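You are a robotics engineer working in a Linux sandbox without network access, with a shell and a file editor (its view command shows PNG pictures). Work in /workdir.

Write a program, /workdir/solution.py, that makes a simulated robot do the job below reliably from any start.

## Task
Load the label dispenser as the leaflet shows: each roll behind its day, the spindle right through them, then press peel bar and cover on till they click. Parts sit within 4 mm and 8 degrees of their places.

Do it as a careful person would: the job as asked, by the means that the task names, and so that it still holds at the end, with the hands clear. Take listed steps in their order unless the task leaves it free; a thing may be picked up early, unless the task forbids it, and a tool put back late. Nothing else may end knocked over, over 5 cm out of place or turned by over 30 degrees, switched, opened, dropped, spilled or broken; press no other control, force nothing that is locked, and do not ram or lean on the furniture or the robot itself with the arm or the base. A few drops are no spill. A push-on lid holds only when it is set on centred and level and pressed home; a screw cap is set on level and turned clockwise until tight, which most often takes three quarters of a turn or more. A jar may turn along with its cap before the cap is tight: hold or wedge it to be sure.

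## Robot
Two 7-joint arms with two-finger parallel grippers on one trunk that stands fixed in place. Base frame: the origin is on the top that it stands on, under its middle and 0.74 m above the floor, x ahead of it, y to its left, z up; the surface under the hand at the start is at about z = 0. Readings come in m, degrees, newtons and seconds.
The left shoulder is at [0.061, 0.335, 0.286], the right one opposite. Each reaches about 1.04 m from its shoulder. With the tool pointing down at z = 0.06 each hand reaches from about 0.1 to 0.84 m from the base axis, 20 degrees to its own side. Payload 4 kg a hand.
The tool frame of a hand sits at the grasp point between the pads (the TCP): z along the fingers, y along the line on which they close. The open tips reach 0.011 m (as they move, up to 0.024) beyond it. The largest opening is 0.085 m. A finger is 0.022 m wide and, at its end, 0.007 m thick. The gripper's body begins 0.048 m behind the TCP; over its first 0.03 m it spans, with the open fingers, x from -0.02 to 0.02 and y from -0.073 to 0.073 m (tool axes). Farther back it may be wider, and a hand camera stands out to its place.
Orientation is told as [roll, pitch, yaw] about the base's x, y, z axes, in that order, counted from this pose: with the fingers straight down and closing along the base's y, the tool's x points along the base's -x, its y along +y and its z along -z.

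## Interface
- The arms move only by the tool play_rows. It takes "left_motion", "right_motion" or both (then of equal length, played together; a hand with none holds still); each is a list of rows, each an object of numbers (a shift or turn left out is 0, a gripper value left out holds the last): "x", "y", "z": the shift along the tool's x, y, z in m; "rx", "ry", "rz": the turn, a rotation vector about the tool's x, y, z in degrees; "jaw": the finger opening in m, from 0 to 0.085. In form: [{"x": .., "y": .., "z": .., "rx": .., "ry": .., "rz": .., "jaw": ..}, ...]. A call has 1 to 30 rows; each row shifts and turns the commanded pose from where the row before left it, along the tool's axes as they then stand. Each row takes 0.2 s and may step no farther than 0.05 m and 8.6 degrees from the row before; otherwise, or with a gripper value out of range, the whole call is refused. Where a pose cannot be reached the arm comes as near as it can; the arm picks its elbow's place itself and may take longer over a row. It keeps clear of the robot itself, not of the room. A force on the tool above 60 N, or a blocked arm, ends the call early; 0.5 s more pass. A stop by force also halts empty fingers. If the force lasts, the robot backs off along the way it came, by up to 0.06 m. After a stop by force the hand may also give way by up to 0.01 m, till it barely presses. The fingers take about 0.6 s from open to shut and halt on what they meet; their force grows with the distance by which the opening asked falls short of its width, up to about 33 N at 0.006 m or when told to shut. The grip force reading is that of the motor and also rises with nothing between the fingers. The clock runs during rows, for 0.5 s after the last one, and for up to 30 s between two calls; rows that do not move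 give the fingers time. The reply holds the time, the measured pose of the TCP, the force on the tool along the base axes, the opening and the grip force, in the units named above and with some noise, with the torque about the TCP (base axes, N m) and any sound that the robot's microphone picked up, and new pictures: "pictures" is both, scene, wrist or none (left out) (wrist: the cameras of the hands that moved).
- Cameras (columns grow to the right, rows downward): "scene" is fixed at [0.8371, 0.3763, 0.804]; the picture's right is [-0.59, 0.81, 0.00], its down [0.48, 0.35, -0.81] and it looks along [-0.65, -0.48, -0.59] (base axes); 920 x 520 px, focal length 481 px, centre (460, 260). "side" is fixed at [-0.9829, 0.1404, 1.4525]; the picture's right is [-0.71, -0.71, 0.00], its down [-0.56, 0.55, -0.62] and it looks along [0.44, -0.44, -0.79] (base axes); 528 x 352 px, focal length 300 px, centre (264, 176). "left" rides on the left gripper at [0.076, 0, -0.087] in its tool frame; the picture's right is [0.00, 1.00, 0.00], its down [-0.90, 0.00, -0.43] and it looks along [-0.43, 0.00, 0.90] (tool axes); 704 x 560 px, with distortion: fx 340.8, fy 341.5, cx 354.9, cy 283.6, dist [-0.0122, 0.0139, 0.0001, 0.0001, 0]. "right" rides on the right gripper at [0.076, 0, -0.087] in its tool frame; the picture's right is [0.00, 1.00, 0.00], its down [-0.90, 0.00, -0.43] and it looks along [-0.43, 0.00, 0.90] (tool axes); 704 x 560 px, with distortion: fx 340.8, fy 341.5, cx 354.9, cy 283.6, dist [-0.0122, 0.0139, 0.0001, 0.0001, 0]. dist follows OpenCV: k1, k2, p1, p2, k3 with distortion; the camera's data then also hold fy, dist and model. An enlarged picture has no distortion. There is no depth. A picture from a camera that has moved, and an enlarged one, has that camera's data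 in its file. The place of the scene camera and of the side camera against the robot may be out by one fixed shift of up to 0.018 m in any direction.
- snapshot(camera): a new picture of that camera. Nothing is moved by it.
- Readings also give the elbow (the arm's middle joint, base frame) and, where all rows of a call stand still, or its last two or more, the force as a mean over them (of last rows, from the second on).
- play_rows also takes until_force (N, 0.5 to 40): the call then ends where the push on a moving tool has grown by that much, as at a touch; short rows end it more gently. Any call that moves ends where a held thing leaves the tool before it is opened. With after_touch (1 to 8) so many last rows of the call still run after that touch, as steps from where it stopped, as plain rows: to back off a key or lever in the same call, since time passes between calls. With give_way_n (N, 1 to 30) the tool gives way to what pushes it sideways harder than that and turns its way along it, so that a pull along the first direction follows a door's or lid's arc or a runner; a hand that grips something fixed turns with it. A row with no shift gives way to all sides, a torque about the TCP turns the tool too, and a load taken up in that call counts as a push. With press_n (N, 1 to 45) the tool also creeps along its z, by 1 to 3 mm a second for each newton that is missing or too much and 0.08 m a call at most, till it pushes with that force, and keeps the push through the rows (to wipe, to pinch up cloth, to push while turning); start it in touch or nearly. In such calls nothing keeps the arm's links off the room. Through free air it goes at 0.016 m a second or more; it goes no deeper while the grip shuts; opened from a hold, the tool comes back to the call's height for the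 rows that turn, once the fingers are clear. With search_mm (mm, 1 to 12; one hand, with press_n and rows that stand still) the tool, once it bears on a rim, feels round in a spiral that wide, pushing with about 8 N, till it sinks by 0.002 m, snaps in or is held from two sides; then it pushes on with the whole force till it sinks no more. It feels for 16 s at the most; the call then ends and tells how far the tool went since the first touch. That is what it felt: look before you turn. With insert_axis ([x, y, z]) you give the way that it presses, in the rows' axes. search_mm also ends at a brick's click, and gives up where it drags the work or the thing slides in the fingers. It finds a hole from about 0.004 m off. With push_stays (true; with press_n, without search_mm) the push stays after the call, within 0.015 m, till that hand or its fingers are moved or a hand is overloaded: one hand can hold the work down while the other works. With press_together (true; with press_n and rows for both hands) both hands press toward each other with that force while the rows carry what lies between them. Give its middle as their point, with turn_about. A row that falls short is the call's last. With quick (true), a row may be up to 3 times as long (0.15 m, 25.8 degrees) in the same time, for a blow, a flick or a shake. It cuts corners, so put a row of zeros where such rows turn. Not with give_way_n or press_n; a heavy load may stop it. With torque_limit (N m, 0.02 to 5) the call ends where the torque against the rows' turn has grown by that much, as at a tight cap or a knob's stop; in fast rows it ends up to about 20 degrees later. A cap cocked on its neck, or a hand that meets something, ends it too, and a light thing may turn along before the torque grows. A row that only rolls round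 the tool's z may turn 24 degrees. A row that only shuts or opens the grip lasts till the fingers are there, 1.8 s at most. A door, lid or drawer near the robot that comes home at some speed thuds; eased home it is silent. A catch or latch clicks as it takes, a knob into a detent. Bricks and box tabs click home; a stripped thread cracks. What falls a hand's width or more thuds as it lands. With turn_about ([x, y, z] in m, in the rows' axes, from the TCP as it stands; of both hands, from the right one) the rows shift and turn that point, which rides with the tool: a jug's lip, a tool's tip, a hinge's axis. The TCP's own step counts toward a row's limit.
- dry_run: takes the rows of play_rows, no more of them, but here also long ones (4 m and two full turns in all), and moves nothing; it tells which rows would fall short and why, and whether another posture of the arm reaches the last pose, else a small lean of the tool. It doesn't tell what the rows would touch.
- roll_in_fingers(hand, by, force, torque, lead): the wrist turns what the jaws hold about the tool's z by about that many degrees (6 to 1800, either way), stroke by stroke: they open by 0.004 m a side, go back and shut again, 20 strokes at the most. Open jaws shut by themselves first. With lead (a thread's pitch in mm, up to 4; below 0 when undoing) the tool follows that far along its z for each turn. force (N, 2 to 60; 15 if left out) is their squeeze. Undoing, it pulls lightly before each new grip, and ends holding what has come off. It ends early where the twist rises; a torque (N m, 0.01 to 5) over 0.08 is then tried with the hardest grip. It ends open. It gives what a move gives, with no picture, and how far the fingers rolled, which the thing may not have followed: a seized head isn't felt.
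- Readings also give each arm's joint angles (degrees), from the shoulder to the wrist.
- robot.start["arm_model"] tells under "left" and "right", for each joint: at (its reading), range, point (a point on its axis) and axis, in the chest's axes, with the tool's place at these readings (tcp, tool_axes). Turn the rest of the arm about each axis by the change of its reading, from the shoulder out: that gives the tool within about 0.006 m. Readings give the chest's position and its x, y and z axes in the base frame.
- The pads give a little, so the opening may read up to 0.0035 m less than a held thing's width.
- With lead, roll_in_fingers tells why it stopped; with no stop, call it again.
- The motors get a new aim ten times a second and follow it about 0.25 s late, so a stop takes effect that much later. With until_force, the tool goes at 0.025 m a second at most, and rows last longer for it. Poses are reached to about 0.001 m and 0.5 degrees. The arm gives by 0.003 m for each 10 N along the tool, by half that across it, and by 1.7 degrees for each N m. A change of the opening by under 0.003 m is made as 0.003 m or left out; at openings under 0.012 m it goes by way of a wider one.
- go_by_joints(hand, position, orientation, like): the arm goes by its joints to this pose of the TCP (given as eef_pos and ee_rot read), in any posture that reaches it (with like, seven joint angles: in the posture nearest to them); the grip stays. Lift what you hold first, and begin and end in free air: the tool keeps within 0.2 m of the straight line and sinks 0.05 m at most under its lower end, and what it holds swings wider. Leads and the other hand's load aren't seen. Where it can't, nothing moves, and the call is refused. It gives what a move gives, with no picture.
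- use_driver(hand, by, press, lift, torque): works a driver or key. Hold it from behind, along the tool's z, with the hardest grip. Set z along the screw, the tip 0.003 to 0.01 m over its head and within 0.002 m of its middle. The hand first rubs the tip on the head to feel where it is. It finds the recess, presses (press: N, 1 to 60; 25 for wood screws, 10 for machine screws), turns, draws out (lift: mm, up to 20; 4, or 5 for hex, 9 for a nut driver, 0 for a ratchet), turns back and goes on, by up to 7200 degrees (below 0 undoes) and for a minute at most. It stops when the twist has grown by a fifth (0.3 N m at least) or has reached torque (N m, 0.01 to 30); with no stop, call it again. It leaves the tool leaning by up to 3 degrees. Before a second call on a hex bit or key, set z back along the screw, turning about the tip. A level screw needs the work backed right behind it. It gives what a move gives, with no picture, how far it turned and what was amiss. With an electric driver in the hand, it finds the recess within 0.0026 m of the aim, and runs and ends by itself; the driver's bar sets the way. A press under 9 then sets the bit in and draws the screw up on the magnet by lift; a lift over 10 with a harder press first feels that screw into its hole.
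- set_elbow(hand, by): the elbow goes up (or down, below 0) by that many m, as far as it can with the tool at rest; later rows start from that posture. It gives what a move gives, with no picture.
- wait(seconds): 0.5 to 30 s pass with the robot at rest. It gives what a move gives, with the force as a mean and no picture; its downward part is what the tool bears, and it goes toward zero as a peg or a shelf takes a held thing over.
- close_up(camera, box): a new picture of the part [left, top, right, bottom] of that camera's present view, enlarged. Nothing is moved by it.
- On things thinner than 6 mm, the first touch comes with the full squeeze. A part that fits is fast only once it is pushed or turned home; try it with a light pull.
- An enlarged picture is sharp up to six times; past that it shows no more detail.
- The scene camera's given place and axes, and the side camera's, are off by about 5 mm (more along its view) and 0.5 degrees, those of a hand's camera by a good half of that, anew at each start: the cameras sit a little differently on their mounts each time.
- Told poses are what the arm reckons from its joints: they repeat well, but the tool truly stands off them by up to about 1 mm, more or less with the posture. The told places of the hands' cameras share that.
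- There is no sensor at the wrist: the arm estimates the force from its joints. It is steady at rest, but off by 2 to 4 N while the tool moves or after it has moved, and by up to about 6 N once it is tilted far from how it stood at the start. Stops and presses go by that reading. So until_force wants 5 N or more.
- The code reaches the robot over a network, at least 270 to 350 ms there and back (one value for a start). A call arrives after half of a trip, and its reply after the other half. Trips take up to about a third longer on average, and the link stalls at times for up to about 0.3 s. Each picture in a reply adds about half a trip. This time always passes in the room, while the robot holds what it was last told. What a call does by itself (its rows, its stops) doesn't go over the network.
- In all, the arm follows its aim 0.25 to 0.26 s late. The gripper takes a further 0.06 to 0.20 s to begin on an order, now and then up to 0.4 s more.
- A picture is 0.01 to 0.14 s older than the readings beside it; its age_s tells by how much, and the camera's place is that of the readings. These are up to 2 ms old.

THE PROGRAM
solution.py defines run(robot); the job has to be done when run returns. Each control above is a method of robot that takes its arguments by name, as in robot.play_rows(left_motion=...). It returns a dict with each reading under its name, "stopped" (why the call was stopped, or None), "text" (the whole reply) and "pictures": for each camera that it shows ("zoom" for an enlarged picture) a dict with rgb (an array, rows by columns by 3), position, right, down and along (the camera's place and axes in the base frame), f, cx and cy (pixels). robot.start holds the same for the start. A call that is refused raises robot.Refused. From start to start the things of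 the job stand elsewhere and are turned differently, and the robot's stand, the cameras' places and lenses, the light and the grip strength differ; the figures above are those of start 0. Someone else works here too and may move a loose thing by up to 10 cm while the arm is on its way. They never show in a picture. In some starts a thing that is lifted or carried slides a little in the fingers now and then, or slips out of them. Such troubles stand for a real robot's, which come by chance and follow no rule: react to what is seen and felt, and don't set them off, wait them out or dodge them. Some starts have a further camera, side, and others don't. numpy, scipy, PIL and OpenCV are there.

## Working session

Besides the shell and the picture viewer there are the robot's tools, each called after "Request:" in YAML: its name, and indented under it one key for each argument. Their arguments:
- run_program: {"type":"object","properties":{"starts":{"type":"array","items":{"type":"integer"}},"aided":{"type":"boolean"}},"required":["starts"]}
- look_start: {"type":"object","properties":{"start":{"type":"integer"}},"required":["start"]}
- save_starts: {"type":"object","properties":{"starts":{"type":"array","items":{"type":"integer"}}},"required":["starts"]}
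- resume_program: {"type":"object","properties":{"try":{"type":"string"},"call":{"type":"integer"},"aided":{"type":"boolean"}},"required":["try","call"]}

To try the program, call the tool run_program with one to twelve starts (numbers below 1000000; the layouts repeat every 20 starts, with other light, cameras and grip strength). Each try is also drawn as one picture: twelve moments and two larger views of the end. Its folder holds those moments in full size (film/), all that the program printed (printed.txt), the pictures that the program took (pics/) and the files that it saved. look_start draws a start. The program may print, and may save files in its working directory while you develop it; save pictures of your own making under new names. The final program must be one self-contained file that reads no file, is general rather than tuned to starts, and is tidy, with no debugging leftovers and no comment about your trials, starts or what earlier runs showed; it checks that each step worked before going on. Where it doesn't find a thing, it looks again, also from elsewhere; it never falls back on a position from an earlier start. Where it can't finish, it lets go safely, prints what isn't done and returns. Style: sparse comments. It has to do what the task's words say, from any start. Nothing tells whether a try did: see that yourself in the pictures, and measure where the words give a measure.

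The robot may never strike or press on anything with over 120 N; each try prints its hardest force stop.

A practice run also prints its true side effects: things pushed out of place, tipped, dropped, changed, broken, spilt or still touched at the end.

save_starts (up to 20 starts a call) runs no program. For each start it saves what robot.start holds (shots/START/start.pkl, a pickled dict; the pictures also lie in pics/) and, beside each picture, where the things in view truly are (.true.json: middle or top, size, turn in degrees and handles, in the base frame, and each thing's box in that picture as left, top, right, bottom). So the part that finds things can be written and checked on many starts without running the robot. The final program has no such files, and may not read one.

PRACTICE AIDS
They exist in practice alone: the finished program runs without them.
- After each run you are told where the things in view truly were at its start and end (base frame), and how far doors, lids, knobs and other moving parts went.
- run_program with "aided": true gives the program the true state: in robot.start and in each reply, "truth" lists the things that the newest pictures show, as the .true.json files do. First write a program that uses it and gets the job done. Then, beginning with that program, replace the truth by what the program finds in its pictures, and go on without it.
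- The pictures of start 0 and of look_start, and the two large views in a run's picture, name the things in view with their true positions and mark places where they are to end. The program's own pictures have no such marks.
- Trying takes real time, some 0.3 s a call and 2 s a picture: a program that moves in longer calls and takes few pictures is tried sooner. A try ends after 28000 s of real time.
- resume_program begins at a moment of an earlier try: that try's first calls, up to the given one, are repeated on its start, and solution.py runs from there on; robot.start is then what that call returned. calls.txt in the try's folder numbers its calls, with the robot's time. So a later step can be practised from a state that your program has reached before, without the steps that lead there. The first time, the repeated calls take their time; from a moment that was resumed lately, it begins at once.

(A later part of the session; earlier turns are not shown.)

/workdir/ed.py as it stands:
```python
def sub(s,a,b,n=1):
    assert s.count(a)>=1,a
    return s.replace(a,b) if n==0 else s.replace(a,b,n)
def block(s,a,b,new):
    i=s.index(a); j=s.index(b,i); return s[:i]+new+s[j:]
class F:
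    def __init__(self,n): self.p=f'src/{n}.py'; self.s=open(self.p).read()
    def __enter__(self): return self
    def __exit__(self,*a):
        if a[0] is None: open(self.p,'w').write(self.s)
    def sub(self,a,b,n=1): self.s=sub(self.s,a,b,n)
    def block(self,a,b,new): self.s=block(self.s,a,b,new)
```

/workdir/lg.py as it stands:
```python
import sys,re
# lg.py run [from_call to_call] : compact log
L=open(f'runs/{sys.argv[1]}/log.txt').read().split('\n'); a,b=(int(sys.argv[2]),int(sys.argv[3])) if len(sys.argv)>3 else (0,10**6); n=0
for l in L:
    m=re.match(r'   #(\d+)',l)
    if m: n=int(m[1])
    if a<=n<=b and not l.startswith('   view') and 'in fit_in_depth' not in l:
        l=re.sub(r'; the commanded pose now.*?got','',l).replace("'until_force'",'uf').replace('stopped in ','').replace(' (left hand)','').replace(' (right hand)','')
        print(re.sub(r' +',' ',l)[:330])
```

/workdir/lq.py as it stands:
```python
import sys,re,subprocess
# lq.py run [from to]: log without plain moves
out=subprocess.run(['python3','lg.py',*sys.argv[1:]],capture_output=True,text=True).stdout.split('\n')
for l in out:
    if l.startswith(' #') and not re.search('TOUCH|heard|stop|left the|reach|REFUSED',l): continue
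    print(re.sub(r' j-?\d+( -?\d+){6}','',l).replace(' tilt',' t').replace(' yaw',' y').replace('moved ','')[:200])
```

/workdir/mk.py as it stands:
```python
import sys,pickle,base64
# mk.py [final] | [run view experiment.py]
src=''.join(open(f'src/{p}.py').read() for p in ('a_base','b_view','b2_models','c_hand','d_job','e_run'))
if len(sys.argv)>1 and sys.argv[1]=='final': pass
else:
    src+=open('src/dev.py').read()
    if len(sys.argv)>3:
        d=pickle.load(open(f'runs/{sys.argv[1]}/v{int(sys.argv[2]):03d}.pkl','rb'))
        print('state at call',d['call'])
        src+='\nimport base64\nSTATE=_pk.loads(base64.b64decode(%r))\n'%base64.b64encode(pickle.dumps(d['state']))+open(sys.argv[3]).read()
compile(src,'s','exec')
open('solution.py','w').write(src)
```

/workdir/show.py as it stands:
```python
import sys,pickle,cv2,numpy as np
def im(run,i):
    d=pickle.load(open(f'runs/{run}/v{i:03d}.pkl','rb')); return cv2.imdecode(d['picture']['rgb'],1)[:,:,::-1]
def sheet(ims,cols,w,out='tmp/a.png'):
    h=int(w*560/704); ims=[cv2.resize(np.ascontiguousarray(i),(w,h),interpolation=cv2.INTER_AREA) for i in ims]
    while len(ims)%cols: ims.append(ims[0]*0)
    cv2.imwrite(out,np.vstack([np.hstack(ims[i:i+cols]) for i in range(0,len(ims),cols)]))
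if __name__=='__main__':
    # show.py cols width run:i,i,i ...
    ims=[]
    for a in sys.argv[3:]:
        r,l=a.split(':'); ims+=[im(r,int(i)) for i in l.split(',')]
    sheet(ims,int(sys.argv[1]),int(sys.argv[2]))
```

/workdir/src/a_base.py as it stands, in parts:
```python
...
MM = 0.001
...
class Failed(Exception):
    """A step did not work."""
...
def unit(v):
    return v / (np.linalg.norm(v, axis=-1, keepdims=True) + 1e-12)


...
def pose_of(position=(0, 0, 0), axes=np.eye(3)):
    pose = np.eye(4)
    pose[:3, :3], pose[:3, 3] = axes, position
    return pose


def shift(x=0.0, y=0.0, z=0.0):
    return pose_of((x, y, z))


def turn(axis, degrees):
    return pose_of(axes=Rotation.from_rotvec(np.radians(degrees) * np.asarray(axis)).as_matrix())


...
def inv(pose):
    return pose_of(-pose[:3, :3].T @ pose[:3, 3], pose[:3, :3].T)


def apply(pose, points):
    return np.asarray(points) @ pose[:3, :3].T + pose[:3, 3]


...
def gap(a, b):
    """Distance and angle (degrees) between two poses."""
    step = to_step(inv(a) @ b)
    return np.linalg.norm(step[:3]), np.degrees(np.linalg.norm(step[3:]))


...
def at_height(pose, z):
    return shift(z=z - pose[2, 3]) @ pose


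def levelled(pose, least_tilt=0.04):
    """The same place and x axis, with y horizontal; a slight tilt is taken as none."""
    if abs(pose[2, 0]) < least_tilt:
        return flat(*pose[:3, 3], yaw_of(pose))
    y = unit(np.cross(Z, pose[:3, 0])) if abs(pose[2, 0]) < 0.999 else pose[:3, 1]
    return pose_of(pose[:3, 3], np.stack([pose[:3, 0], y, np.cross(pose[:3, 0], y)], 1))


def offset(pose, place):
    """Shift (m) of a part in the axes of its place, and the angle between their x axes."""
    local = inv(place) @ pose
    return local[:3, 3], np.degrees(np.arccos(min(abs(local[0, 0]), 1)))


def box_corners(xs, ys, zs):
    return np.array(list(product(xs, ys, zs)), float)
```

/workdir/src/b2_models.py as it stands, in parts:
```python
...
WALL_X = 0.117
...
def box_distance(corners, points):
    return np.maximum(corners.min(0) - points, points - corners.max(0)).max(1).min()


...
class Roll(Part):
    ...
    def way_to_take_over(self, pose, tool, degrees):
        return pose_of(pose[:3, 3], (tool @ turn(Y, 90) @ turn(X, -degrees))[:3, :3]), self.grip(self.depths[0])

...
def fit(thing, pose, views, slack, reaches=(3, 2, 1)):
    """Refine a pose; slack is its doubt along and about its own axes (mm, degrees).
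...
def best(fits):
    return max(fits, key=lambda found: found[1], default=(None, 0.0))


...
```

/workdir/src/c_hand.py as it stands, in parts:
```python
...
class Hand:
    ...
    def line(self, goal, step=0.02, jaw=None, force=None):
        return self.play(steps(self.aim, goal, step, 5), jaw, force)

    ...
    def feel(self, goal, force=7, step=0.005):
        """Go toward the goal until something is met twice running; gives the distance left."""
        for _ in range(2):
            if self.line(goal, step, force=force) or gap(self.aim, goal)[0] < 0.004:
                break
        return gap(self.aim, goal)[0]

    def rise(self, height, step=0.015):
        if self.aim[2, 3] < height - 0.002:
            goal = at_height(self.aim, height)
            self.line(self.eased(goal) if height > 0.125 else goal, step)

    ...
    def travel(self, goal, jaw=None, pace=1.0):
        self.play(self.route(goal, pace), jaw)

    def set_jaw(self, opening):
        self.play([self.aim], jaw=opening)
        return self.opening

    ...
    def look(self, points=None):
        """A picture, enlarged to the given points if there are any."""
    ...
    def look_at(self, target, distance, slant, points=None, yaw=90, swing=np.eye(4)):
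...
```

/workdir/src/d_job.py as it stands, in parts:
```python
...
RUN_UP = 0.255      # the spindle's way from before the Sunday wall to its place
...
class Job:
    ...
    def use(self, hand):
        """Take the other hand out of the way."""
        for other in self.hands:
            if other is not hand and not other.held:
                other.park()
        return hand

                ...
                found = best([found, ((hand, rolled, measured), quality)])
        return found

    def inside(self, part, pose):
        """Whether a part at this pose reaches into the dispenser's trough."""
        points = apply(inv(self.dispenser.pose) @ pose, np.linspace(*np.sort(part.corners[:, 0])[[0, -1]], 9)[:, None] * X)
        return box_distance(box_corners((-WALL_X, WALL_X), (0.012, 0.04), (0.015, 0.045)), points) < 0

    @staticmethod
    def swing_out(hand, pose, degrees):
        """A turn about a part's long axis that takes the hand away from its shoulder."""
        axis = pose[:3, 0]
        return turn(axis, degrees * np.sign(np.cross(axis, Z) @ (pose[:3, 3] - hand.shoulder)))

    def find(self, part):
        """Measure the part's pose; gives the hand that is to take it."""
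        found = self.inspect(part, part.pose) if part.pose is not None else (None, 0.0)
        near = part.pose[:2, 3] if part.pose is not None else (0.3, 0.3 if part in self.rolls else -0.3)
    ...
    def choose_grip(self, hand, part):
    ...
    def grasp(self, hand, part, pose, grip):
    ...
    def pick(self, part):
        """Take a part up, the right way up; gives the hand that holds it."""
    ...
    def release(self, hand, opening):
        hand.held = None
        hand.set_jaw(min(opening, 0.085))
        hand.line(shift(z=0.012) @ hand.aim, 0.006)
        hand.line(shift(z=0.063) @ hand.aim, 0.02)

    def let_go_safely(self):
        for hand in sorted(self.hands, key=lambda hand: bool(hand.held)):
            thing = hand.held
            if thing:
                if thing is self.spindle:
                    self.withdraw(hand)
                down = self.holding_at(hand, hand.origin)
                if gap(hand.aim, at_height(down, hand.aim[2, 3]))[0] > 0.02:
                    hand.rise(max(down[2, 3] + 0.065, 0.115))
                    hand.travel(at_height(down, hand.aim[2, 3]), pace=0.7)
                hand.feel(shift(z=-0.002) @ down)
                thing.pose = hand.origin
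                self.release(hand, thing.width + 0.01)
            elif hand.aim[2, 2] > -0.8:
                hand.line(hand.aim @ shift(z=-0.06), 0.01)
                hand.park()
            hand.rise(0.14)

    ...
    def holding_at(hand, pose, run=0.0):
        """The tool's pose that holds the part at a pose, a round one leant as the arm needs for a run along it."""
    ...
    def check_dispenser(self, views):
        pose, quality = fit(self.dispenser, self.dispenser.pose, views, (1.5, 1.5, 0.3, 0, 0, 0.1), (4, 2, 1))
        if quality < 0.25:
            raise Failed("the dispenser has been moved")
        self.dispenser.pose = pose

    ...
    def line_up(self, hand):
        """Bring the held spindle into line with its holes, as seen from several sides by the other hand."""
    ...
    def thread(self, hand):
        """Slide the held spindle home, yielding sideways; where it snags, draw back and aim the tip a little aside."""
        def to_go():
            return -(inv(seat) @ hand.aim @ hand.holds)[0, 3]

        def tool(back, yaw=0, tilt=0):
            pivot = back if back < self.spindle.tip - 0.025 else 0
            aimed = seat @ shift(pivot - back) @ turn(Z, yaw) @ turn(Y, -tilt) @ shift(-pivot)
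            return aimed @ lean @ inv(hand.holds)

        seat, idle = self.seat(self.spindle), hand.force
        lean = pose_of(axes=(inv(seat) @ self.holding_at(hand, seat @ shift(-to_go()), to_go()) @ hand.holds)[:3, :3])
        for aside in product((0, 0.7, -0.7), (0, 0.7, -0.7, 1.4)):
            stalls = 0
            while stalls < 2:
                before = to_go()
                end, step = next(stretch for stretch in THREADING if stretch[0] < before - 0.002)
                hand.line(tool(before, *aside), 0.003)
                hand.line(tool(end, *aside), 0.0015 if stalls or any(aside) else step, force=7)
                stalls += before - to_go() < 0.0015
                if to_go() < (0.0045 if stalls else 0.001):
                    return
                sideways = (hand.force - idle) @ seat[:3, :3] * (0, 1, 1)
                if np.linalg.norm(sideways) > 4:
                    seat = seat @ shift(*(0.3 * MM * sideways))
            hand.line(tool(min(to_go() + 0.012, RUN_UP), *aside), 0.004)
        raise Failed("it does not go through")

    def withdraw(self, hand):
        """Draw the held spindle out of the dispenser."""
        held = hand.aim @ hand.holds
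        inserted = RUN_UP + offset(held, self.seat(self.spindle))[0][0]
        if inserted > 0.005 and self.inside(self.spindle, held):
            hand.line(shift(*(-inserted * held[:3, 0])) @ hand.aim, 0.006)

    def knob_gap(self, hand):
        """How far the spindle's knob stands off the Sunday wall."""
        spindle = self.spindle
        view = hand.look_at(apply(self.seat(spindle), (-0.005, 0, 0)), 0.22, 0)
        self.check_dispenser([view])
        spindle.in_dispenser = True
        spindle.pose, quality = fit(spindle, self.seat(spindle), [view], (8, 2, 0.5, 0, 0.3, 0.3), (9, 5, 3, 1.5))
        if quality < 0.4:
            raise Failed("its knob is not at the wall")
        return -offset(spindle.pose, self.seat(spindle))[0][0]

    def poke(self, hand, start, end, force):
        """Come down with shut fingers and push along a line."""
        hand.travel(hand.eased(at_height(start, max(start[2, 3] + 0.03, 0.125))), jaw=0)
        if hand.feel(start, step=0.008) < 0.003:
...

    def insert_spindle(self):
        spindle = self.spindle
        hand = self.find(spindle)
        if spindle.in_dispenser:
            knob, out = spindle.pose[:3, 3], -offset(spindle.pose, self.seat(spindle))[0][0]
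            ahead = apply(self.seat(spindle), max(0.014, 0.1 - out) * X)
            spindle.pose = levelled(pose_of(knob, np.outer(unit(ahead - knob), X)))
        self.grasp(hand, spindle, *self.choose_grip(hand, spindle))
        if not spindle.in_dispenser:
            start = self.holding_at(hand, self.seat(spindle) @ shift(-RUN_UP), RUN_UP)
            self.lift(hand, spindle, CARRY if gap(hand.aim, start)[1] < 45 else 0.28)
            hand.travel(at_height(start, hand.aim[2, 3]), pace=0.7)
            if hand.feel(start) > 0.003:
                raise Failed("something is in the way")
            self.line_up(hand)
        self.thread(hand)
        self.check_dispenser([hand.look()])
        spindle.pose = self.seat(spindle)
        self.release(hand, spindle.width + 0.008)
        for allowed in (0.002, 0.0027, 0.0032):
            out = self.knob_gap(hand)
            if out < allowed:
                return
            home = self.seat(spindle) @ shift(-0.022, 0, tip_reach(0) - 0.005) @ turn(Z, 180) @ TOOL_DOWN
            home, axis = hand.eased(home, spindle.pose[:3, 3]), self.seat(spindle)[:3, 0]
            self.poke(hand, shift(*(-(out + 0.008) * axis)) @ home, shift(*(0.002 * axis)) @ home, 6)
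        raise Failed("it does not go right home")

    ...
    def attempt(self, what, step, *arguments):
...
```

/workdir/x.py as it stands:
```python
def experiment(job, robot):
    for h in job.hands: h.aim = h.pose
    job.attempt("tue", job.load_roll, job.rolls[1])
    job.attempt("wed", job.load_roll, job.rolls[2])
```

```bash
cd /workdir && python3 lg.py 030_start18 | cut -c1-300 | sed 's/ F\[[^]]*\]//' | grep -v "^ *File\|^ *~" | head -75
```

```text
 #3 t=213 l [327.4 191.6 165.2] [0.0, -2.4, 89.9] w85.1 j11 13 -20 122 9 46 51 
fit Tuesday roll in inspect v[1]: [331. 224.5 24.1] yaw 89.26 tilt -6.83 q=0.23 moved [ 1.8 0.4 -9.8 0. 6.8 -1.4]
 #5 t=217 l [328.2 254.4 153.7] [-0.2, 25.1, 89.8] w85.1 j-42 17 -36 131 -23 39 115 
fit Tuesday roll in inspect v[1, 2]: [331.6 220.5 24.7] yaw 66.38 tilt -89.36 rolled 0 q=0.93
 #7 t=222 l [331.3 220. 112.8] [-0.7, -0.1, 135.0] w68.4 j29 17 8 130 -3 32 26 
 #8 t=224 l [331.2 219.8 77.5] [-0.6, -0.2, 135.0] {uf: 7} w68.4 j27 22 6 133 -4 24 27 
fit Tuesday roll in grasp v[3]: [331.5 220.3 24.8] yaw -103.66 tilt 89.54 q=0.92 moved [ 0.1 0.2 0. -0. -0. -0.2]
 #10 t=227 l [331.2 220.6 37.9] [-0.6, -0.1, 134.9] {uf: 7} w68.4 j25 29 4 135 -6 15 28 
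fit Tuesday roll in grasp v[4]: [331.6 220.3 24.8] yaw -11.26 tilt 89.74 q=0.91 moved [ 0. -0. 0.1 0. 0. -0.5]
 #12 t=229 l [331.2 221. 38. ] [-0.3, -0.2, 134.9] w51.7 j25 29 4 134 -6 15 29 
 #13 t=231 l [331.2 220.3 50.3] [-0.3, -0.2, 135.0] w51.7 j25 27 4 134 -5 18 28 
 #14 t=233 l [331.6 220.4 95.8] [-0.3, -0.2, 134.9] w51.7 j27 19 6 131 -3 28 27 
 #15 t=235 l [331.2 220.7 179.8] [-0.2, -1.1, 134.9] w51.7 j28 8 6 123 0 48 23 
 #16 t=238 l [410.4 0.5 261. ] [-0.2, -1.1, 134.9] w51.7 j45 26 3 80 -1 74 3 
 #17 t=242 l [410.7 0.5 261.6] [0.0, 0.0, -180.0] w51.7 j51 25 12 82 -5 72 -38 
 #18 t=244 l [410.5 1. 260.7] [45.1, 0.0, -179.9] w51.7 j18 18 1 113 -60 51 23 
fit Tuesday roll in check_hold v[5]: [409.9 -9.5 251.6] yaw 89.81 tilt 44.56 slid [-0.1 -1. -1.1 -0. 0. 0.3]
 #20 t=248 r [ 433.6 -247.3 244.5] [0.2, -54.6, -90.0] w68.4 j54 38 19 91 30 87 44 right hand out of reach, approached as far as the arm can: row 11 (row 11: the arm would meet the other arm; short by 0.024 m and 6.0 degrees)
PRINT tue: the right arm did not get there
 #21 t=250 r [ 433.5 -198.2 279.2] [0.1, -54.5, -89.9] w68.4 j56 39 18 81 28 97 46 
 #22 t=254 r [ 449.5 -450.5 280. ] [0.2, -0.1, -90.0] w85.1 j1 15 24 94 -6 71 114 
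 #23 t=258 l [330.3 219.4 260.8] [-0.3, 0.3, 135.0] w51.7 j24 0 2 114 0 64 22 
 #24 t=265 l [331.6 219.8 110.7] [-0.2, 0.3, 135.1] {uf: 7} w51.7 j23 17 2 130 -1 31 24 
 #25 t=268 l [331.3 219.4 43.6] [-0.2, 0.2, 135.1] {uf: 7} w51.7 j22 28 1 134 -1 16 24 row 15: TOUCH
 #26 t=270 l [331.7 219.3 43.6] [-0.2, 0.3, 135.1] {uf: 7} w51.7 j22 28 1 134 -1 16 24 row 2: TOUCH
 #27 t=271 l [331.7 219.3 43.6] [-0.2, 0.3, 135.1] w61.6 j22 28 1 134 -1 16 24 
 #28 t=272 l [331.6 219.5 55.7] [-0.2, 0.3, 135.1] w61.6 j22 26 1 134 -1 18 24 
 #29 t=274 l [331.5 219.6 118.8] [-0.3, 0.4, 135.1] w61.6 j23 16 1 130 0 33 23 
 #30 t=275 l [331.3 219.8 139.9] [-0.3, 0.4, 135.1] w61.6 j23 13 1 128 0 38 23 
 #31 t=278 l [241.6 34.8 172. ] [3.7, 14.2, 91.3] w85.1 j29 12 -20 124 -13 35 49 
fit dispenser in see_dispenser v[6]: [255. 31.7 7.8] yaw -90.22 tilt 0.00 q=0.97 moved [-0.1 0.1 -0.2 0. 0. -0. ]
 #33 t=281 l [328.9 190.5 155.7] [0.0, -2.6, 90.3] w85.1 j21 13 -9 123 6 44 54 
fit Tuesday roll in inspect v[7]: [329.3 221.2 24.6] yaw -113.59 tilt 89.38 q=0.88 moved [-0.2 1. -2.3 -0. -0. 0.7]
 #35 t=284 l [325.5 254.7 154.5] [-0.1, 25.4, 90.3] w85.1 j-31 14 -22 132 -29 42 123 
fit Tuesday roll in inspect v[7, 8]: [329.3 221.1 24.8] yaw -106.37 tilt 89.46 rolled 0 q=0.92
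 #37 t=289 l [328.9 220.8 112.9] [-0.2, 0.0, 134.9] w68.4 j35 17 16 131 -8 32 32 
 #38 t=291 l [329.6 220.7 77.9] [-0.1, 0.0, 134.9] {uf: 7} w68.4 j32 22 13 133 -12 24 36 
fit Tuesday roll in grasp v[9]: [329.3 221. 24.6] yaw -58.02 tilt 89.73 q=0.93 moved [-0.1 0.1 0.1 0. -0. -0.4]
 #40 t=294 l [329.5 220.8 37.3] [-0.1, 0.0, 134.9] {uf: 7} w68.4 j28 29 8 135 -15 15 39 
fit Tuesday roll in grasp v[10]: [329.5 221.1 24.9] yaw -18.43 tilt 89.74 q=0.90 moved [ 0.3 -0.2 0.1 -0. 0. -0.2]
 #42 t=296 l [329.7 220.6 37.5] [-0.1, 0.1, 135.2] w51.7 j28 29 8 135 -15 15 39 
 #43 t=298 l [329.4 220.9 49.1] [-0.2, 0.1, 135.2] w51.7 j29 27 10 135 -14 17 38 
 #44 t=300 l [328.9 221.5 94.7] [-0.1, 0.1, 135.2] w51.7 j33 19 14 132 -10 28 34 
 #45 t=302 l [328.6 221.4 179.7] [0.4, -1.4, 135.2] w51.7 j36 8 16 124 -3 49 26 
 #46 t=306 l [410.2 0.7 260.3] [0.7, -1.6, 135.2] w17.5 j50 26 12 80 -6 74 7 heard: thud | row 14: the held thing left the tool (measured)
PRINT tue: it slipped out of the fingers
 #47 t=308 l [241.3 34.7 171.5] [3.7, 14.4, 91.2] w85.1 j42 11 -5 125 -19 36 56 
fit dispenser in see_dispenser v[11]: [254.8 31.5 8. ] yaw -90.17 tilt 0.00 q=0.92 moved [ 0.2 -0.2 -0. 0. 0. 0.1]
 #49 t=312 l [406.3 -30.2 155.5] [0.1, -2.5, 90.0] w85.1 j49 35 4 86 -1 60 44 
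fit Tuesday roll in inspect v[12]: [410.9 -0.7 28.4] yaw 74.21 tilt 82.93 q=0.19 moved [ 3.7 0.4 1.9 0. 5.2 -5.3]
 #51 t=315 l [407.1 30.6 142.8] [0.0, 25.3, 90.3] w85.1 j12 27 -17 113 -28 30 85 
fit Tuesday roll in inspect v[12, 13]: [410.9 -3.3 12.5] yaw -179.15 tilt -89.72 rolled 0 q=0.91
 #53 t=320 l [411.5 -2.9 100.3] [0.4, 0.0, 134.8] w68.4 j53 37 15 96 -12 48 13 
 #54 t=322 l [411.6 -3.2 65.8] [0.4, 0.0, 134.8] {uf: 7} w68.4 j52 40 14 97 -13 43 14 
fit Tuesday roll in grasp v[14]: [411.1 -3.1 12. ] yaw -35.95 tilt 89.84 q=0.93 moved [-0.5 -0.3 0. 0. 0. 0.2]
 #56 t=325 l [411. -3.2 24.2] [0.4, 0.0, 134.8] {uf: 7} w68.4 j51 44 12 98 -14 37 14 
fit Tuesday roll in grasp v[15]: [411.2 -3.3 12.4] yaw -11.87 tilt 89.90 q=0.91 moved [ 0.3 0.1 0.2 -0. 0.1 -0. ]
 #58 t=327 l [411. -3.2 24.7] [-0.1, -0.3, 134.9] w51.7 j51 45 12 98 -14 38 14 
 #59 t=329 l [410.9 -3.5 36.9] [-0.1, -0.3, 134.9] w51.7 j51 43 13 98 -14 40 13 
 #60 t=331 l [411.3 -3.4 94.9] [-0.1, -0.3, 134.9] w51.7 j53 38 16 96 -13 48 13 
 #61 t=333 l [411.3 -3.2 180.4] [0.0, -0.1, 134.9] w51.7 j54 30 17 90 -9 60 10 
 #62 t=335 l [410.3 0. 260.2] [0.0, -0.1, 134.9] w51.7 j54 25 17 82 -7 73 8 
 #63 t=338 l [ 4.103e+02 -3.000e-01 2.598e+02] [0.2, -0.1, -180.0] w51.7 j61 26 28 83 -13 73 -31 
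 #64 t=341 l [ 4.100e+02 -4.000e-01 2.601e+02] [45.1, 0.2, 179.9] w51.7 j31 18 18 113 -64 56 26 
fit Tuesday roll in check_hold v[16]: [410.1 -10.6 251. ] yaw 89.87 tilt 44.95 slid [-1.1 -0.9 -0.7 -0. -0. -0.4]
 #66 t=345 r [ 433.3 -248.9 243.7] [0.4, -54.6, -90.7] w68.4 j55 38 22 91 29 87 44 right hand out of reach, approached as far as the arm can: row 11 (row 11: the arm would meet the other arm; short by 0.024 m and 6.0 degrees)
PRINT tue: the right arm did not get there
 #67 t=347 r [ 433. -199.6 278.7] [0.4, -54.5, -90.6] w68.4 j57 39 20 81 27 97 46 
 #68 t=350 r [ 450.5 -450.5 279.8] [0.1, 0.2, -89.7] w85.1 j-4 15 16 94 -4 71 112 
 #69 t=357 l [410.9 -2.9 111.3] [16.6, 4.4, 151.6] {uf: 7} w51.7 j46 34 19 104 -40 45 27 
 #70 t=362 l [411.3 -5. 25. ] [0.2, 0.0, 135.0] {uf: 7} w51.7 j58 46 23 98 -26 40 24 row 18: TOUCH
 #71 t=363 l [411.3 -5. 25. ] [0.2, 0.0, 135.0] w61.6 j58 46 23 98 -26 40 24 
 #72 t=364 l [411.4 -4.4 37.1] [0.2, 0.0, 135.0] w61.6 j58 44 24 98 -25 42 23 
 #73 t=366 l [411.8 -4.6 100.3] [0.2, 0.1, 135.0] w61.6 j60 38 26 96 -21 50 20 
 #74 t=367 l [411.4 -4.3 139.9] [0.2, 0.1, 135.0] w61.6 j61 35 27 93 -19 55 18 
```

```bash
cd /workdir && sed -i 's/turn(Y, 90) @ turn(X, -degrees)/turn(Y, 90) @ turn(X, degrees)/' src/b2_models.py && python3 mk.py 025_start18 27 x.py
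```

```text
state at call 99
```

Request:
resume_program:
  try: "025_start18"
  call: 99
  aided: true

```text
start 18: the program ran to its end; ended at 347 s after 66 calls; force stops 0; side effects: none; picture: runs/031_start18/film.png
truly, at the start (base frame, m): label dispenser middle [0.257, 0.055, 0.032], turned -136.0 degrees; monday label roll middle [0.244, 0.306, 0.034], turned 1.0 degrees; tuesday label roll middle [0.332, 0.224, 0.034], turned 1.0 degrees; wednesday label roll middle [0.329, 0.392, 0.034], turned 1.0 degrees; thursday label roll middle [0.245, 0.25, 0.034], turned 1.0 degrees; friday label roll middle [0.33, 0.336, 0.034], turned 1.0 degrees; saturday label roll middle [0.244, 0.362, 0.034], turned 1.0 degrees; sunday label roll middle [0.331, 0.28, 0.034], turned 1.0 degrees; roll spindle middle [0.316, -0.272, 0.021], turned 180.0 degrees; peel bar middle [0.35, -0.27, 0.023], turned -90.0 degrees; dispenser cover middle [0.417, -0.27, 0.025], turned -90.0 degrees; label dispenser leaflet middle [0.571, 0.118, 0.133], turned -97.0 degrees; roll board middle [0.287, 0.307, 0.007], turned -89.0 degrees; parts rest middle [0.375, -0.27, 0.01], turned -90.0 degrees
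truly, at the end (base frame, m): label dispenser middle [0.255, 0.032, 0.032], turned -90.0 degrees; monday label roll middle [0.282, 0.121, 0.036], turned 0.0 degrees; tuesday label roll middle [0.282, 0.092, 0.035], turned 0.0 degrees; wednesday label roll middle [0.282, 0.062, 0.035], turned 180.0 degrees; thursday label roll middle [0.245, 0.25, 0.034], turned 1.0 degrees; friday label roll middle [0.33, 0.336, 0.034], turned 1.0 degrees; saturday label roll middle [0.244, 0.362, 0.034], turned 1.0 degrees; sunday label roll middle [0.331, 0.28, 0.034], turned 1.0 degrees; roll spindle middle [0.316, -0.272, 0.021], turned 180.0 degrees; peel bar middle [0.35, -0.27, 0.023], turned -90.0 degrees; dispenser cover middle [0.417, -0.27, 0.025], turned -90.0 degrees; roll board middle [0.287, 0.307, 0.007], turned -89.0 degrees; green t-shirt middle [0.392, -0.677, 0.044], its own corners (two of the hem, then the upper outer ends) [[0.297, -0.687, 0.005], [0.402, -0.658, 0.002], [0.312, -0.807, 0.012], [0.322, -0.617, 0.001]], the middle of its top edge [0.503, -0.71, 0.005], 12% lying open; parts rest middle [0.375, -0.27, 0.01], turned -90.0 degrees; label dispenser leaflet middle [0.571, 0.118, 0.133], turned -97.0 degrees
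```

```bash
cd /workdir && python3 lg.py 031_start18 | cut -c1-200 | sed 's/ F\[[^]]*\]//' | sed -n 18,46p; python3 show.py 3 500 031_start18:6,7,8
```

```text
 #20 t=252 r [409.5 -77.2 308.4] [-4.2, -43.3, 96.6] w68.4 j30 12 29 110 -54 69 -61 
 #21 t=253 r [409. -66.4 309.5] [0.0, -44.6, 90.2] w68.4 j31 12 29 111 -56 68 -65 
 #22 t=255 r [408.8 -41.7 284. ] [0.0, -44.6, 90.2] {uf: 7} w68.4 j33 15 27 113 -59 63 -63 
fit Tuesday roll in grasp v[6]: [409.9 -10. 250.6] yaw 89.83 tilt 44.85 q=0.86 moved [-1.4 -1.2 0.9 0. 0.1 -0.2]
 #24 t=258 r [409.3 -15.1 256.2] [0.0, -44.6, 90.2] {uf: 7} w68.4 j34 18 24 114 -64 59 -60 
fit Tuesday roll in grasp v[7]: [410. -9.8 250.6] yaw 89.81 tilt 44.80 q=0.92 moved [ 0.2 -0.1 -0.1 0. 0. -0. ]
 #26 t=260 r [409.5 -15.5 256.7] [0.2, -45.0, 90.0] w51.7 j34 18 24 114 -64 59 -60 
 #27 t=262 l [4.098e+02 2.000e-01 2.603e+02] [45.0, 0.0, -179.9] w71.4 j17 18 0 113 -59 51 23 
 #28 t=264 l [409.8 57.4 317.3] [45.0, 0.1, -179.8] w71.4 j11 11 3 109 -52 63 18 
 #29 t=268 l [449.1 450.3 279.4] [-0.1, 0.3, 90.4] w85.1 j-8 15 11 94 -3 70 110 
 #30 t=271 r [409.4 -15.7 256.4] [0.0, 0.2, 89.9] w51.7 j64 26 35 85 -15 72 -118 
 #31 t=273 r [349.6 -15.4 176.2] [0.0, 0.1, 89.9] w51.7 j70 26 33 102 -16 56 -120 
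 #32 t=280 r [296.4 68.1 176.3] [0.1, 0.1, -128.4] w51.3 j56 28 -3 94 2 57 -9 
 #33 t=283 r [281.7 90.8 176.6] [0.2, 0.2, -90.0] w51.3 j53 30 -13 91 8 58 20 
 #34 t=286 r [281.7 90.7 106.1] [0.2, 0.1, -90.0] {uf: 7} w51.3 j53 36 -12 97 10 47 18 
fit Tuesday roll in check_hold v[8]: [281.7 90.5 101.9] yaw -89.98 tilt -2.53 slid [ 0.7 0.1 3.3 -0. 2.7 0.3]
fit dispenser in check_dispenser v[8]: [256.8 32.3 7.9] yaw -90.22 tilt 0.00 q=0.81 moved [-0.7 1.9 -0.2 0. 0. -0. ]
 #36 t=289 r [283.3 92.9 94.8] [0.2, -2.4, -90.6] w51.3 j55 38 -11 94 11 49 17 
 #37 t=292 r [283.9 92.8 45.3] [0.1, -2.3, -90.5] {uf: 6} w51.3 j56 43 -9 96 11 43 17 row 12: TOUCH
 #38 t=294 r [283.7 92.9 45.3] [0.1, -2.3, -90.5] {uf: 6} w51.3 j56 43 -9 96 11 42 17 row 2: TOUCH
 #39 t=295 r [283.8 92.9 45.2] [0.1, -2.3, -90.5] w62.3 j56 43 -9 96 11 42 17 
 #40 t=296 r [283.5 93.2 58.2] [0.1, -2.2, -90.5] w62.3 j56 42 -10 96 11 44 17 
 #41 t=298 r [284. 92.5 120.9] [0.1, -2.2, -90.5] w62.3 j55 36 -11 93 9 53 18 
 #42 t=300 r [236.8 14.6 164. ] [0.2, 20.4, -90.0] w85.1 j28 15 -29 126 -9 23 41 
fit dispenser in see_dispenser v[9]: [256.4 32.3 7.9] yaw -90.07 tilt 0.00 q=0.90 moved [-0. -0.5 -0.1 0. 0. 0.2]
fit Tuesday roll in sits v[9]: [282.1 92.1 35.6] yaw -89.69 tilt -0.41 q=0.70 moved [ 0.1 -0.6 0.4 -0. 0.4 0.4]
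 #44 t=306 r [ 449.5 -450.8 279.4] [0.0, 0.3, -89.9] w85.1 j-23 15 -8 93 2 71 105 
 #45 t=308 l [335.3 360.4 164.6] [4.2, -1.4, 90.3] w85.1 j0 10 6 125 0 48 94 
fit Wednesday roll in inspect v[10]: [329.3 390.5 34.2] yaw 90.64 tilt 0.30 q=0.88 moved [-0.3 -0. 0.1 0. 0.2 0.7]
```

View /workdir/tmp/a.png

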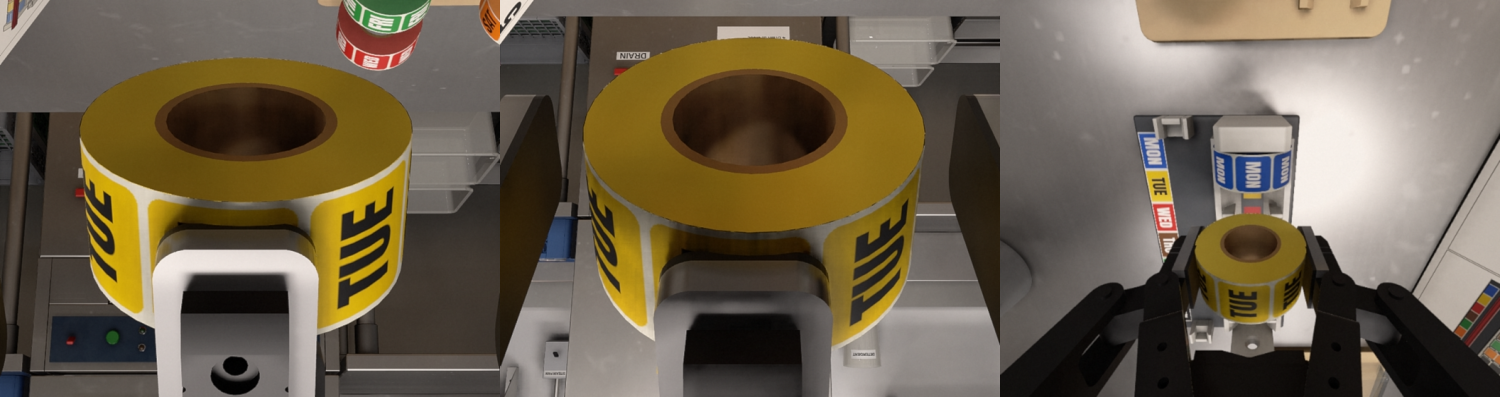

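```bash
cd /workdir && python3 lg.py 025_start16 | cut -c1-200 | sed 's/ F\[[^]]*\]//' | awk '/PRINT spindle/{p=1} p' | head -50; grep -n "PRINT" runs/025_start16/log.txt
```

```text
PRINT spindle: it does not go right home
 #291 t=539 r [ 281.8 -224.2 140.8] [-1.2, -0.7, -90.9] w0.0 j27 8 2 134 0 38 64 
 #292 t=542 r [253.5 -59.1 174.7] [-5.9, 11.8, -92.1] w85.2 j35 11 -7 123 -16 41 57 
fit dispenser in see_dispenser v[79]: [257. -64.4 7.9] yaw -90.45 tilt 0.00 q=0.75 moved [ 0.2 -0.3 -0.1 0. 0. 0. ]
 #294 t=544 r [ 365. -113.9 187.9] [-30.6, 22.5, -102.8] w85.2 j8 30 -2 102 -30 72 88 
fit spindle in inspect v[80]: [ 282. -194.3 32.3] yaw 88.09 tilt 0.37 q=0.56 moved [-0.3 0.4 -2.9 -0. -0.4 -1.4]
 #296 t=547 r [ 312.1 -155.2 196.7] [-10.6, 17.1, -94.2] w85.2 j13 11 -2 121 -23 54 87 
fit spindle in inspect v[80, 81]: [286.1 -30.9 33. ] yaw -88.94 tilt 4.64 side -0.0 q=0.41
 #298 t=552 r [ 329.9 -133.1 264.6] [-10.7, 4.0, -91.9] w85.2 j24 11 -4 102 -8 72 63 
 #300 t=555 r [ 378.3 -185.9 182.2] [-30.5, 22.7, -103.1] w85.2 j1 31 0 102 -27 75 96 
fit spindle in inspect v[83]: [290.8 -25.5 19.3] yaw -86.19 tilt -0.33 q=0.37 moved [ -8.3 -8.2 -10.9 -0. 0. 4.7]
 #302 t=559 r [307.7 -84.8 206.7] [-8.4, 16.5, -93.2] w85.2 j23 11 -5 117 -22 51 73 
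fit spindle in inspect v[83, 84]: [ 282.8 -193. 33.4] yaw 84.61 tilt 8.42 side 0.0 q=0.63
 #304 t=564 r [ 422.6 -457. 171.6] [-31.1, 24.1, -103.5] w85.2 j-22 45 11 78 -16 95 120 
fit spindle in inspect v[85]: [ 351. -298.5 22.1] yaw -92.29 tilt -0.08 q=0.27 moved [-1.9 -0.2 2.3 0. 0.2 1.3]
 #306 t=569 r [332.4 -93. 267.1] [-7.1, 5.0, -91.1] w85.2 j28 12 -6 101 -7 69 57 
 #308 t=573 r [380.1 47.2 183.3] [-30.5, 21.9, -102.4] w85.2 j22 38 -10 87 -31 67 68 
fit spindle in inspect v[87]: [295.4 -40.7 24.6] yaw 76.16 tilt 1.12 q=0.43 moved [ -4.8 3.1 -2.8 0. -0.1 -14.6]
 #310 t=576 r [323.3 37.2 200.4] [0.1, 25.5, -90.1] w85.2 j32 16 -11 115 -28 33 68 
fit spindle in inspect v[87, 88]: [275.1 -65.2 -9.4] yaw 92.58 tilt -9.63 side -0.0 q=0.67
 #312 t=579 r [306.8 35.9 170.7] [-31.0, 25.4, -103.8] w85.2 j20 32 -13 105 -39 55 77 
fit spindle in inspect v[89]: [214.8 -35.1 18.6] yaw 84.45 tilt -0.04 q=0.18 moved [ 0.1 -2.9 -0.8 -0. -0.1 1.5]
 #314 t=583 r [242.4 -62.8 257.5] [-9.7, -2.1, -91.3] w85.2 j42 11 -8 104 -5 72 39 
 #316 t=586 r [287.4 44.9 153. ] [-30.5, 22.6, -103.2] w85.2 j24 33 -14 106 -37 52 73 
fit spindle in inspect v[91]: [196.8 -40.9 -8.8] yaw 83.20 tilt -0.40 q=0.25 moved [ -4.9 7.4 -10.3 0. -0. -6.1]
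 #318 t=589 r [350.1 36.9 152.9] [-30.3, 22.0, -102.5] w85.2 j21 38 -11 96 -33 60 72 
fit spindle in inspect v[92]: [271.3 -47.7 -0.5] yaw 92.35 tilt 0.23 q=0.18 moved [-2.5 -0.2 0.3 0. -0. 1.3]
 #320 t=593 r [ 355.8 -261.1 267.4] [-13.1, 8.5, -92.5] w85.2 j3 10 0 104 -9 77 88 
 #322 t=596 r [ 365.7 -114. 180.3] [-30.7, 23.0, -103.2] w85.2 j6 31 -5 103 -30 70 88 
fit spindle in inspect v[94]: [ 280.9 -195.3 29.9] yaw 87.64 tilt 0.58 q=0.56 moved [-1.4 0.3 2.6 0. -0.3 -0.8]
 #324 t=599 r [ 312.4 -153.5 196.9] [-10.9, 16.5, -94.0] w85.2 j11 11 -4 120 -22 55 85 
fit spindle in inspect v[94, 95]: [284.5 -25. 21.5] yaw -92.27 tilt -5.51 side -0.0 q=0.47
 #326 t=603 r [ 293.8 -247.3 252.1] [-22.0, 4.9, -93.3] w85.2 j7 11 0 109 -8 80 82 
 #328 t=606 r [ 367.4 -113.8 187.9] [-31.0, 22.9, -102.5] w85.2 j7 31 -4 101 -30 72 88 
fit spindle in inspect v[97]: [ 281.2 -194.6 30.8] yaw 88.46 tilt 1.68 q=0.56 moved [-1.1 1.7 -2.2 0. -0.3 -0.2]
 #330 t=609 r [ 304.7 -152.2 187.3] [-10.2, 16.6, -93.9] w85.2 j12 11 -4 123 -23 52 86 
fit spindle in inspect v[97, 98]: [292.6 -32.4 21.6] yaw -87.56 tilt 21.68 side -0.0 q=0.34
 #332 t=615 r [ 430.9 -395.9 174.2] [-30.7, 23.4, -103.2] w85.2 j-18 42 7 82 -18 91 113 
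fit spindle in inspect v[99]: [ 345.3 -473.9 23.9] yaw 87.75 tilt -0.10 q=0.21 moved [-1.1 -0. 2.4 -0. 0. 0. ]
 #334 t=619 r [ 397. -568.7 185.4] [-0.3, 25.7, -90.3] w85.2 j-43 34 7 88 -20 79 147 
fit spindle in inspect v[99, 100]: [ 401.9 -419.7 5.1] yaw -93.42 tilt -2.81 side -0.0 q=0.33
 #336 t=626 r [ 422.1 -116.7 273.2] [-0.1, 10.7, -90.1] w85.2 j13 14 -12 97 -7 63 67 
 #338 t=630 r [497.8 40.4 209.8] [-0.1, -2.7, -90.3] w85.2 j38 41 -6 63 6 77 45 
fit spindle in inspect v[102]: [ 452.3 -126.9 20. ] yaw 69.72 tilt 0.15 q=0.19 moved [ 0.3 2.7 -3.4 0. -0.1 0.6]
 #340 t=634 r [293. -53.6 100.6] [-12.1, -9.8, -87.7] w27.1 j41 34 -8 104 3 56 39 
 #341 t=637 r [293.2 -53.3 80. ] [-12.2, -9.8, -87.7] {uf: 7} w27.1 j41 36 -8 105 3 53 39 row 3: TOUCH
 #342 t=638 r [293.5 -53.4 80.1] [-12.3, -9.8, -87.7] {uf: 7} w27.1 j41 36 -8 105 3 53 39 row 2: TOUCH
 #343 t=639 r [293.7 -53.4 80.1] [-12.3, -9.8, -87.7] {uf: 7} w27.1 j41 36 -9 105 3 53 39 row 2: TOUCH
PRINT spindle: the fingers met something
 #344 t=641 r [293.3 -53.4 140.1] [-12.1, -9.7, -87.7] w27.1 j41 30 -10 101 2 63 39 
377:PRINT spindle: it does not go right home
449:PRINT spindle: the fingers met something
502:PRINT spindle: it has been moved
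571:PRINT spindle: it has been moved
634:PRINT spindle: it has been moved
635:PRINT Not done: spindle, peel bar, cover
```

```bash
cd /workdir && cat > tmp/p.py <<'EOF'
from ed import *
with F('d_job') as f:
    f.block('    def inside(self, part, pose):','    @staticmethod\n    def swing_out','''    def inside(self, part, pose):
        """Whether this is a roll that lies in the dispenser's trough."""
        trough = box_corners((-WALL_X, WALL_X), (0.012, 0.04), (0.015, 0.045))
        return part in self.rolls and box_distance(trough, (inv(self.dispenser.pose) @ pose)[None, :3, 3]) < 0

''')
    f.sub('''        seat, idle = self.seat(self.spindle), hand.force
''','''        seat, idle = self.seat(self.spindle), hand.force
        self.spindle.in_dispenser = True
''')
    f.block('        held = hand.aim @ hand.holds\n        inserted','    def knob_gap','''        held = hand.aim @ hand.holds
        inserted = RUN_UP + offset(held, self.seat(self.spindle))[0][0]
        hand.line(shift(*(-inserted * held[:3, 0])) @ hand.aim, 0.006)
        self.spindle.in_dispenser = False

    def find_knob(self, hand):
        """Measure the spindle near where it was let go in the dispenser; gives how far it stands out, if it is there."""
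        spindle, seat = self.spindle, self.seat(self.spindle)
        out = -offset(spindle.pose, seat)[0][0]
        views = [hand.look_at(apply(seat, -out * X), 0.24, 0, swing=self.swing_out(hand, seat, swing)) for swing in (28, 0)]
        pose, quality = best(fit(spindle, seat @ shift(0.016) @ turn(Y, -sag) @ shift(-0.016 - max(out + aside * MM, 0)), views,
                                 (6, 3, 4, 0, 0.3, 0.3), (6, 4, 2, 1.5)) for sag, aside in product((0, 3, 6), range(-30, 31, 10)))
        if quality < 0.4:
            return None
        knob, out = pose[:3, 3], -offset(pose, seat)[0][0]
        spindle.pose = levelled(pose_of(knob, np.outer(unit(apply(seat, max(0.016, 0.1 - out) * X) - knob), X)))
        return out

''')
    f.sub('''        spindle.in_dispenser = True
        spindle.pose, quality = fit(spindle, self.seat(spindle), [view], (8, 2, 0.5, 0, 0.3, 0.3), (9, 5, 3, 1.5))
        if quality < 0.4:
            raise Failed("its knob is not at the wall")
        return -offset(spindle.pose, self.seat(spindle))[0][0]
''','''        pose, quality = fit(spindle, self.seat(spindle), [view], (8, 2, 0.5, 0, 0.3, 0.3), (9, 5, 3, 1.5))
        if quality < 0.4:
            raise Failed("its knob is not at the wall")
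        return -offset(pose, self.seat(spindle))[0][0]
''')
    f.sub('''                if thing is self.spindle:
                    self.withdraw(hand)''','''                if thing is self.spindle and thing.in_dispenser:
                    self.withdraw(hand)''')
    f.block('    def insert_spindle(self):','        for allowed in','''    def bring_spindle(self):
        """Hold the spindle in line before the Sunday wall; gives the hand."""
        spindle = self.spindle
        hand = self.pick(spindle)
        start = self.holding_at(hand, self.seat(spindle) @ shift(-RUN_UP), RUN_UP)
        if gap(hand.aim, start)[1] > 45:
            hand.rise(0.3)
        hand.travel(at_height(start, hand.aim[2, 3]), pace=0.7)
        if hand.feel(start) > 0.003:
            raise Failed("something is in the way")
        self.line_up(hand)
        return hand

    def insert_spindle(self):
        spindle, hand = self.spindle, self.use(self.right)
        out = self.find_knob(hand) if spindle.in_dispenser else None
        if out is None:
            hand = self.bring_spindle()
        elif out > 0.008:
            self.grasp(hand, spindle, *self.choose_grip(hand, spindle))
            hand.origin = at_height(self.seat(spindle) @ shift(-RUN_UP), 0.01)
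        if hand.held:
            self.thread(hand)
            self.check_dispenser([hand.look()])
            spindle.pose = self.seat(spindle)
            self.release(hand, spindle.width + 0.008)
''')
EOF
PYTHONPATH=. python3 tmp/p.py; grep -n "call" runs/025_start12/log.txt | sed -n 55,70p; python3 lq.py 025_start12 | grep -n -i "spindle" | head -20
```

```text
244:   view 55 (call 189)
254:   view 56 (call 197)
258:   view 57 (call 199)
261:   view 58 (call 201)
265:   view 59 (call 204)
268:   view 60 (call 206)
275:   view 61 (call 212)
284:   view 62 (call 219)
288:   view 63 (call 221)
298:   view 64 (call 223)
302:   view 65 (call 226)
304:   view 66 (call 228)
307:   view 67 (call 230)
311:   view 68 (call 233)
314:   view 69 (call 235)
322:   view 70 (call 242)
82:fit spindle in inspect v[66]: [ 311.1 -319.8 15.9] y 89.26 t 0.66 q=0.96 [-2.4 2.4 -2.5 0. -0.3 -0.3]
83:fit spindle in inspect v[66, 67]: [ 313.2 -317.8 19.6] y 89.63 t 0.01 side -0.0 q=0.90
84:fit spindle in grasp v[68]: [ 313.2 -317.6 19.2] y 89.37 t -0.01 q=0.85 [ 0.1 -0.1 -0.4 0. -0. -0.3]
85:fit spindle in grasp v[69]: [ 312.9 -318. 18.8] y 89.63 t 0.01 q=0.79 [-0.3 0.3 -0.4 -0. -0. 0.3]
86:fit spindle in line_up v[70, 71, 72, 73]: [ 279.3 -285. 36.2] y 90.63 t -4.18 q=0.89 [ 1.5 0.6 0.4 -0. 4.4 0.3]
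88:fit spindle in line_up v[74, 75, 76, 77]: [ 280. -286.8 34.7] y 90.09 t -0.35 q=0.92 [-0.4 0.3 0.1 0. 0.5 -0.1]
94:fit spindle in knob_gap v[79]: [282. -33.2 34.4] y 89.47 t -0.01 q=0.79 [-1. -0.1 -0. -0. 0. -0. ]
```

```bash
cd /workdir && cat > x.py <<'EOF'
def experiment(job, robot):
    for h in job.hands: h.aim = h.pose
    sp = job.spindle
    stops = [0.215, 0.10, 0.02]
    hand = job.right
    line = hand.line
    def sly(goal, step=0.02, jaw=None, force=None):
        r = line(goal, step, jaw, force)
        if hand.held is sp and sp.in_dispenser and stops:
            out = -offset(hand.aim @ hand.holds, job.seat(sp))[0][0]
            if out < stops[0] + 0.01:
                stops.pop(0)
                sp.pose = at_height(hand.aim @ hand.holds, sp.pose[2, 3]); hand.held = None
                hand.set_jaw(0.035)
                raise Failed("test release at %.3f" % out)
        return r
    hand.line = sly
    job.attempt("spindle", job.insert_spindle)
EOF
python3 mk.py 025_start12 65 x.py
```

```text
state at call 226
```

Request:
resume_program:
  try: "025_start12"
  call: 226
  aided: true

```text
start 12: the program crashed; ended at 597 s after 91 calls; force stops 0; side effects: dots rest is still touched; picture: runs/032_start12/film.png
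truly, at the start (base frame, m): label dispenser middle [0.274, 0.101, 0.032], turned 120.0 degrees; monday label roll middle [0.247, 0.36, 0.034], turned 0.0 degrees; tuesday label roll middle [0.333, 0.276, 0.034], turned 0.0 degrees; wednesday label roll middle [0.333, 0.444, 0.034], turned 0.0 degrees; thursday label roll middle [0.247, 0.304, 0.034], turned 0.0 degrees; friday label roll middle [0.333, 0.388, 0.034], turned 0.0 degrees; saturday label roll middle [0.247, 0.416, 0.034], turned 0.0 degrees; sunday label roll middle [0.333, 0.332, 0.034], turned 0.0 degrees; roll spindle middle [0.314, -0.202, 0.021], turned 180.0 degrees; peel bar middle [0.348, -0.2, 0.023], turned -90.0 degrees; dispenser cover middle [0.415, -0.2, 0.025], turned -90.0 degrees; label dispenser leaflet middle [0.582, 0.04, 0.133], turned -90.0 degrees; parts rest middle [0.373, -0.2, 0.01], turned -90.0 degrees; roll board middle [0.29, 0.36, 0.007], turned -90.0 degrees; rinse pipe middle [0.52, 0.45, -0.155], turned -90.0 degrees
truly, at the end (base frame, m): label dispenser middle [0.256, 0.096, 0.032], turned -90.0 degrees; monday label roll middle [0.283, 0.187, 0.036], turned 0.0 degrees; tuesday label roll middle [0.283, 0.157, 0.035], turned 180.0 degrees; wednesday label roll middle [0.283, 0.127, 0.035], turned 180.0 degrees; thursday label roll middle [0.283, 0.097, 0.036], turned 0.0 degrees; friday label roll middle [0.282, 0.067, 0.035], turned 180.0 degrees; saturday label roll middle [0.282, 0.037, 0.036], turned 0.0 degrees; sunday label roll middle [0.282, 0.007, 0.035], turned 180.0 degrees; roll spindle middle [0.28, -0.139, 0.022], turned 159.0 degrees; peel bar middle [0.348, -0.2, 0.023], turned -90.0 degrees; dispenser cover middle [0.415, -0.2, 0.025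], turned -90.0 degrees; parts rest middle [0.373, -0.2, 0.01], turned -90.0 degrees; pump jar middle [0.19, -0.28, -0.133], turned -90.0 degrees; scrap dish middle [0.185, -0.11, -0.172], turned -90.0 degrees; roll board middle [0.289, 0.36, 0.007], turned -90.0 degrees; green t-shirt middle [0.392, -0.627, 0.044], its own corners (two of the hem, then the upper outer ends) [[0.297, -0.637, 0.005], [0.402, -0.608, 0.002], [0.312, -0.757, 0.012], [0.322, -0.567, 0.001]], the middle of its top edge [0.503, -0.66, 0.005], 12% lying open
spindle: test release at 0.222
spindle: the fingers met something
spindle: the fingers met something
spindle: the fingers met something
spindle: the fingers met something
Traceback (most recent call last):
  File "solution.py", line 1654, in run
    experiment(job, robot)
    ~~~~~~~~~~^^^^^^^^^^^^
  File "solution.py", line 1681, in experiment
    job.attempt("spindle", job.insert_spindle)
    ~~~~~~~~~~~^^^^^^^^^^^^^^^^^^^^^^^^^^^^^^^
  File "solution.py", line 1515, in attempt
    raise Failed(what)
<run_path>.Failed: spindle
```

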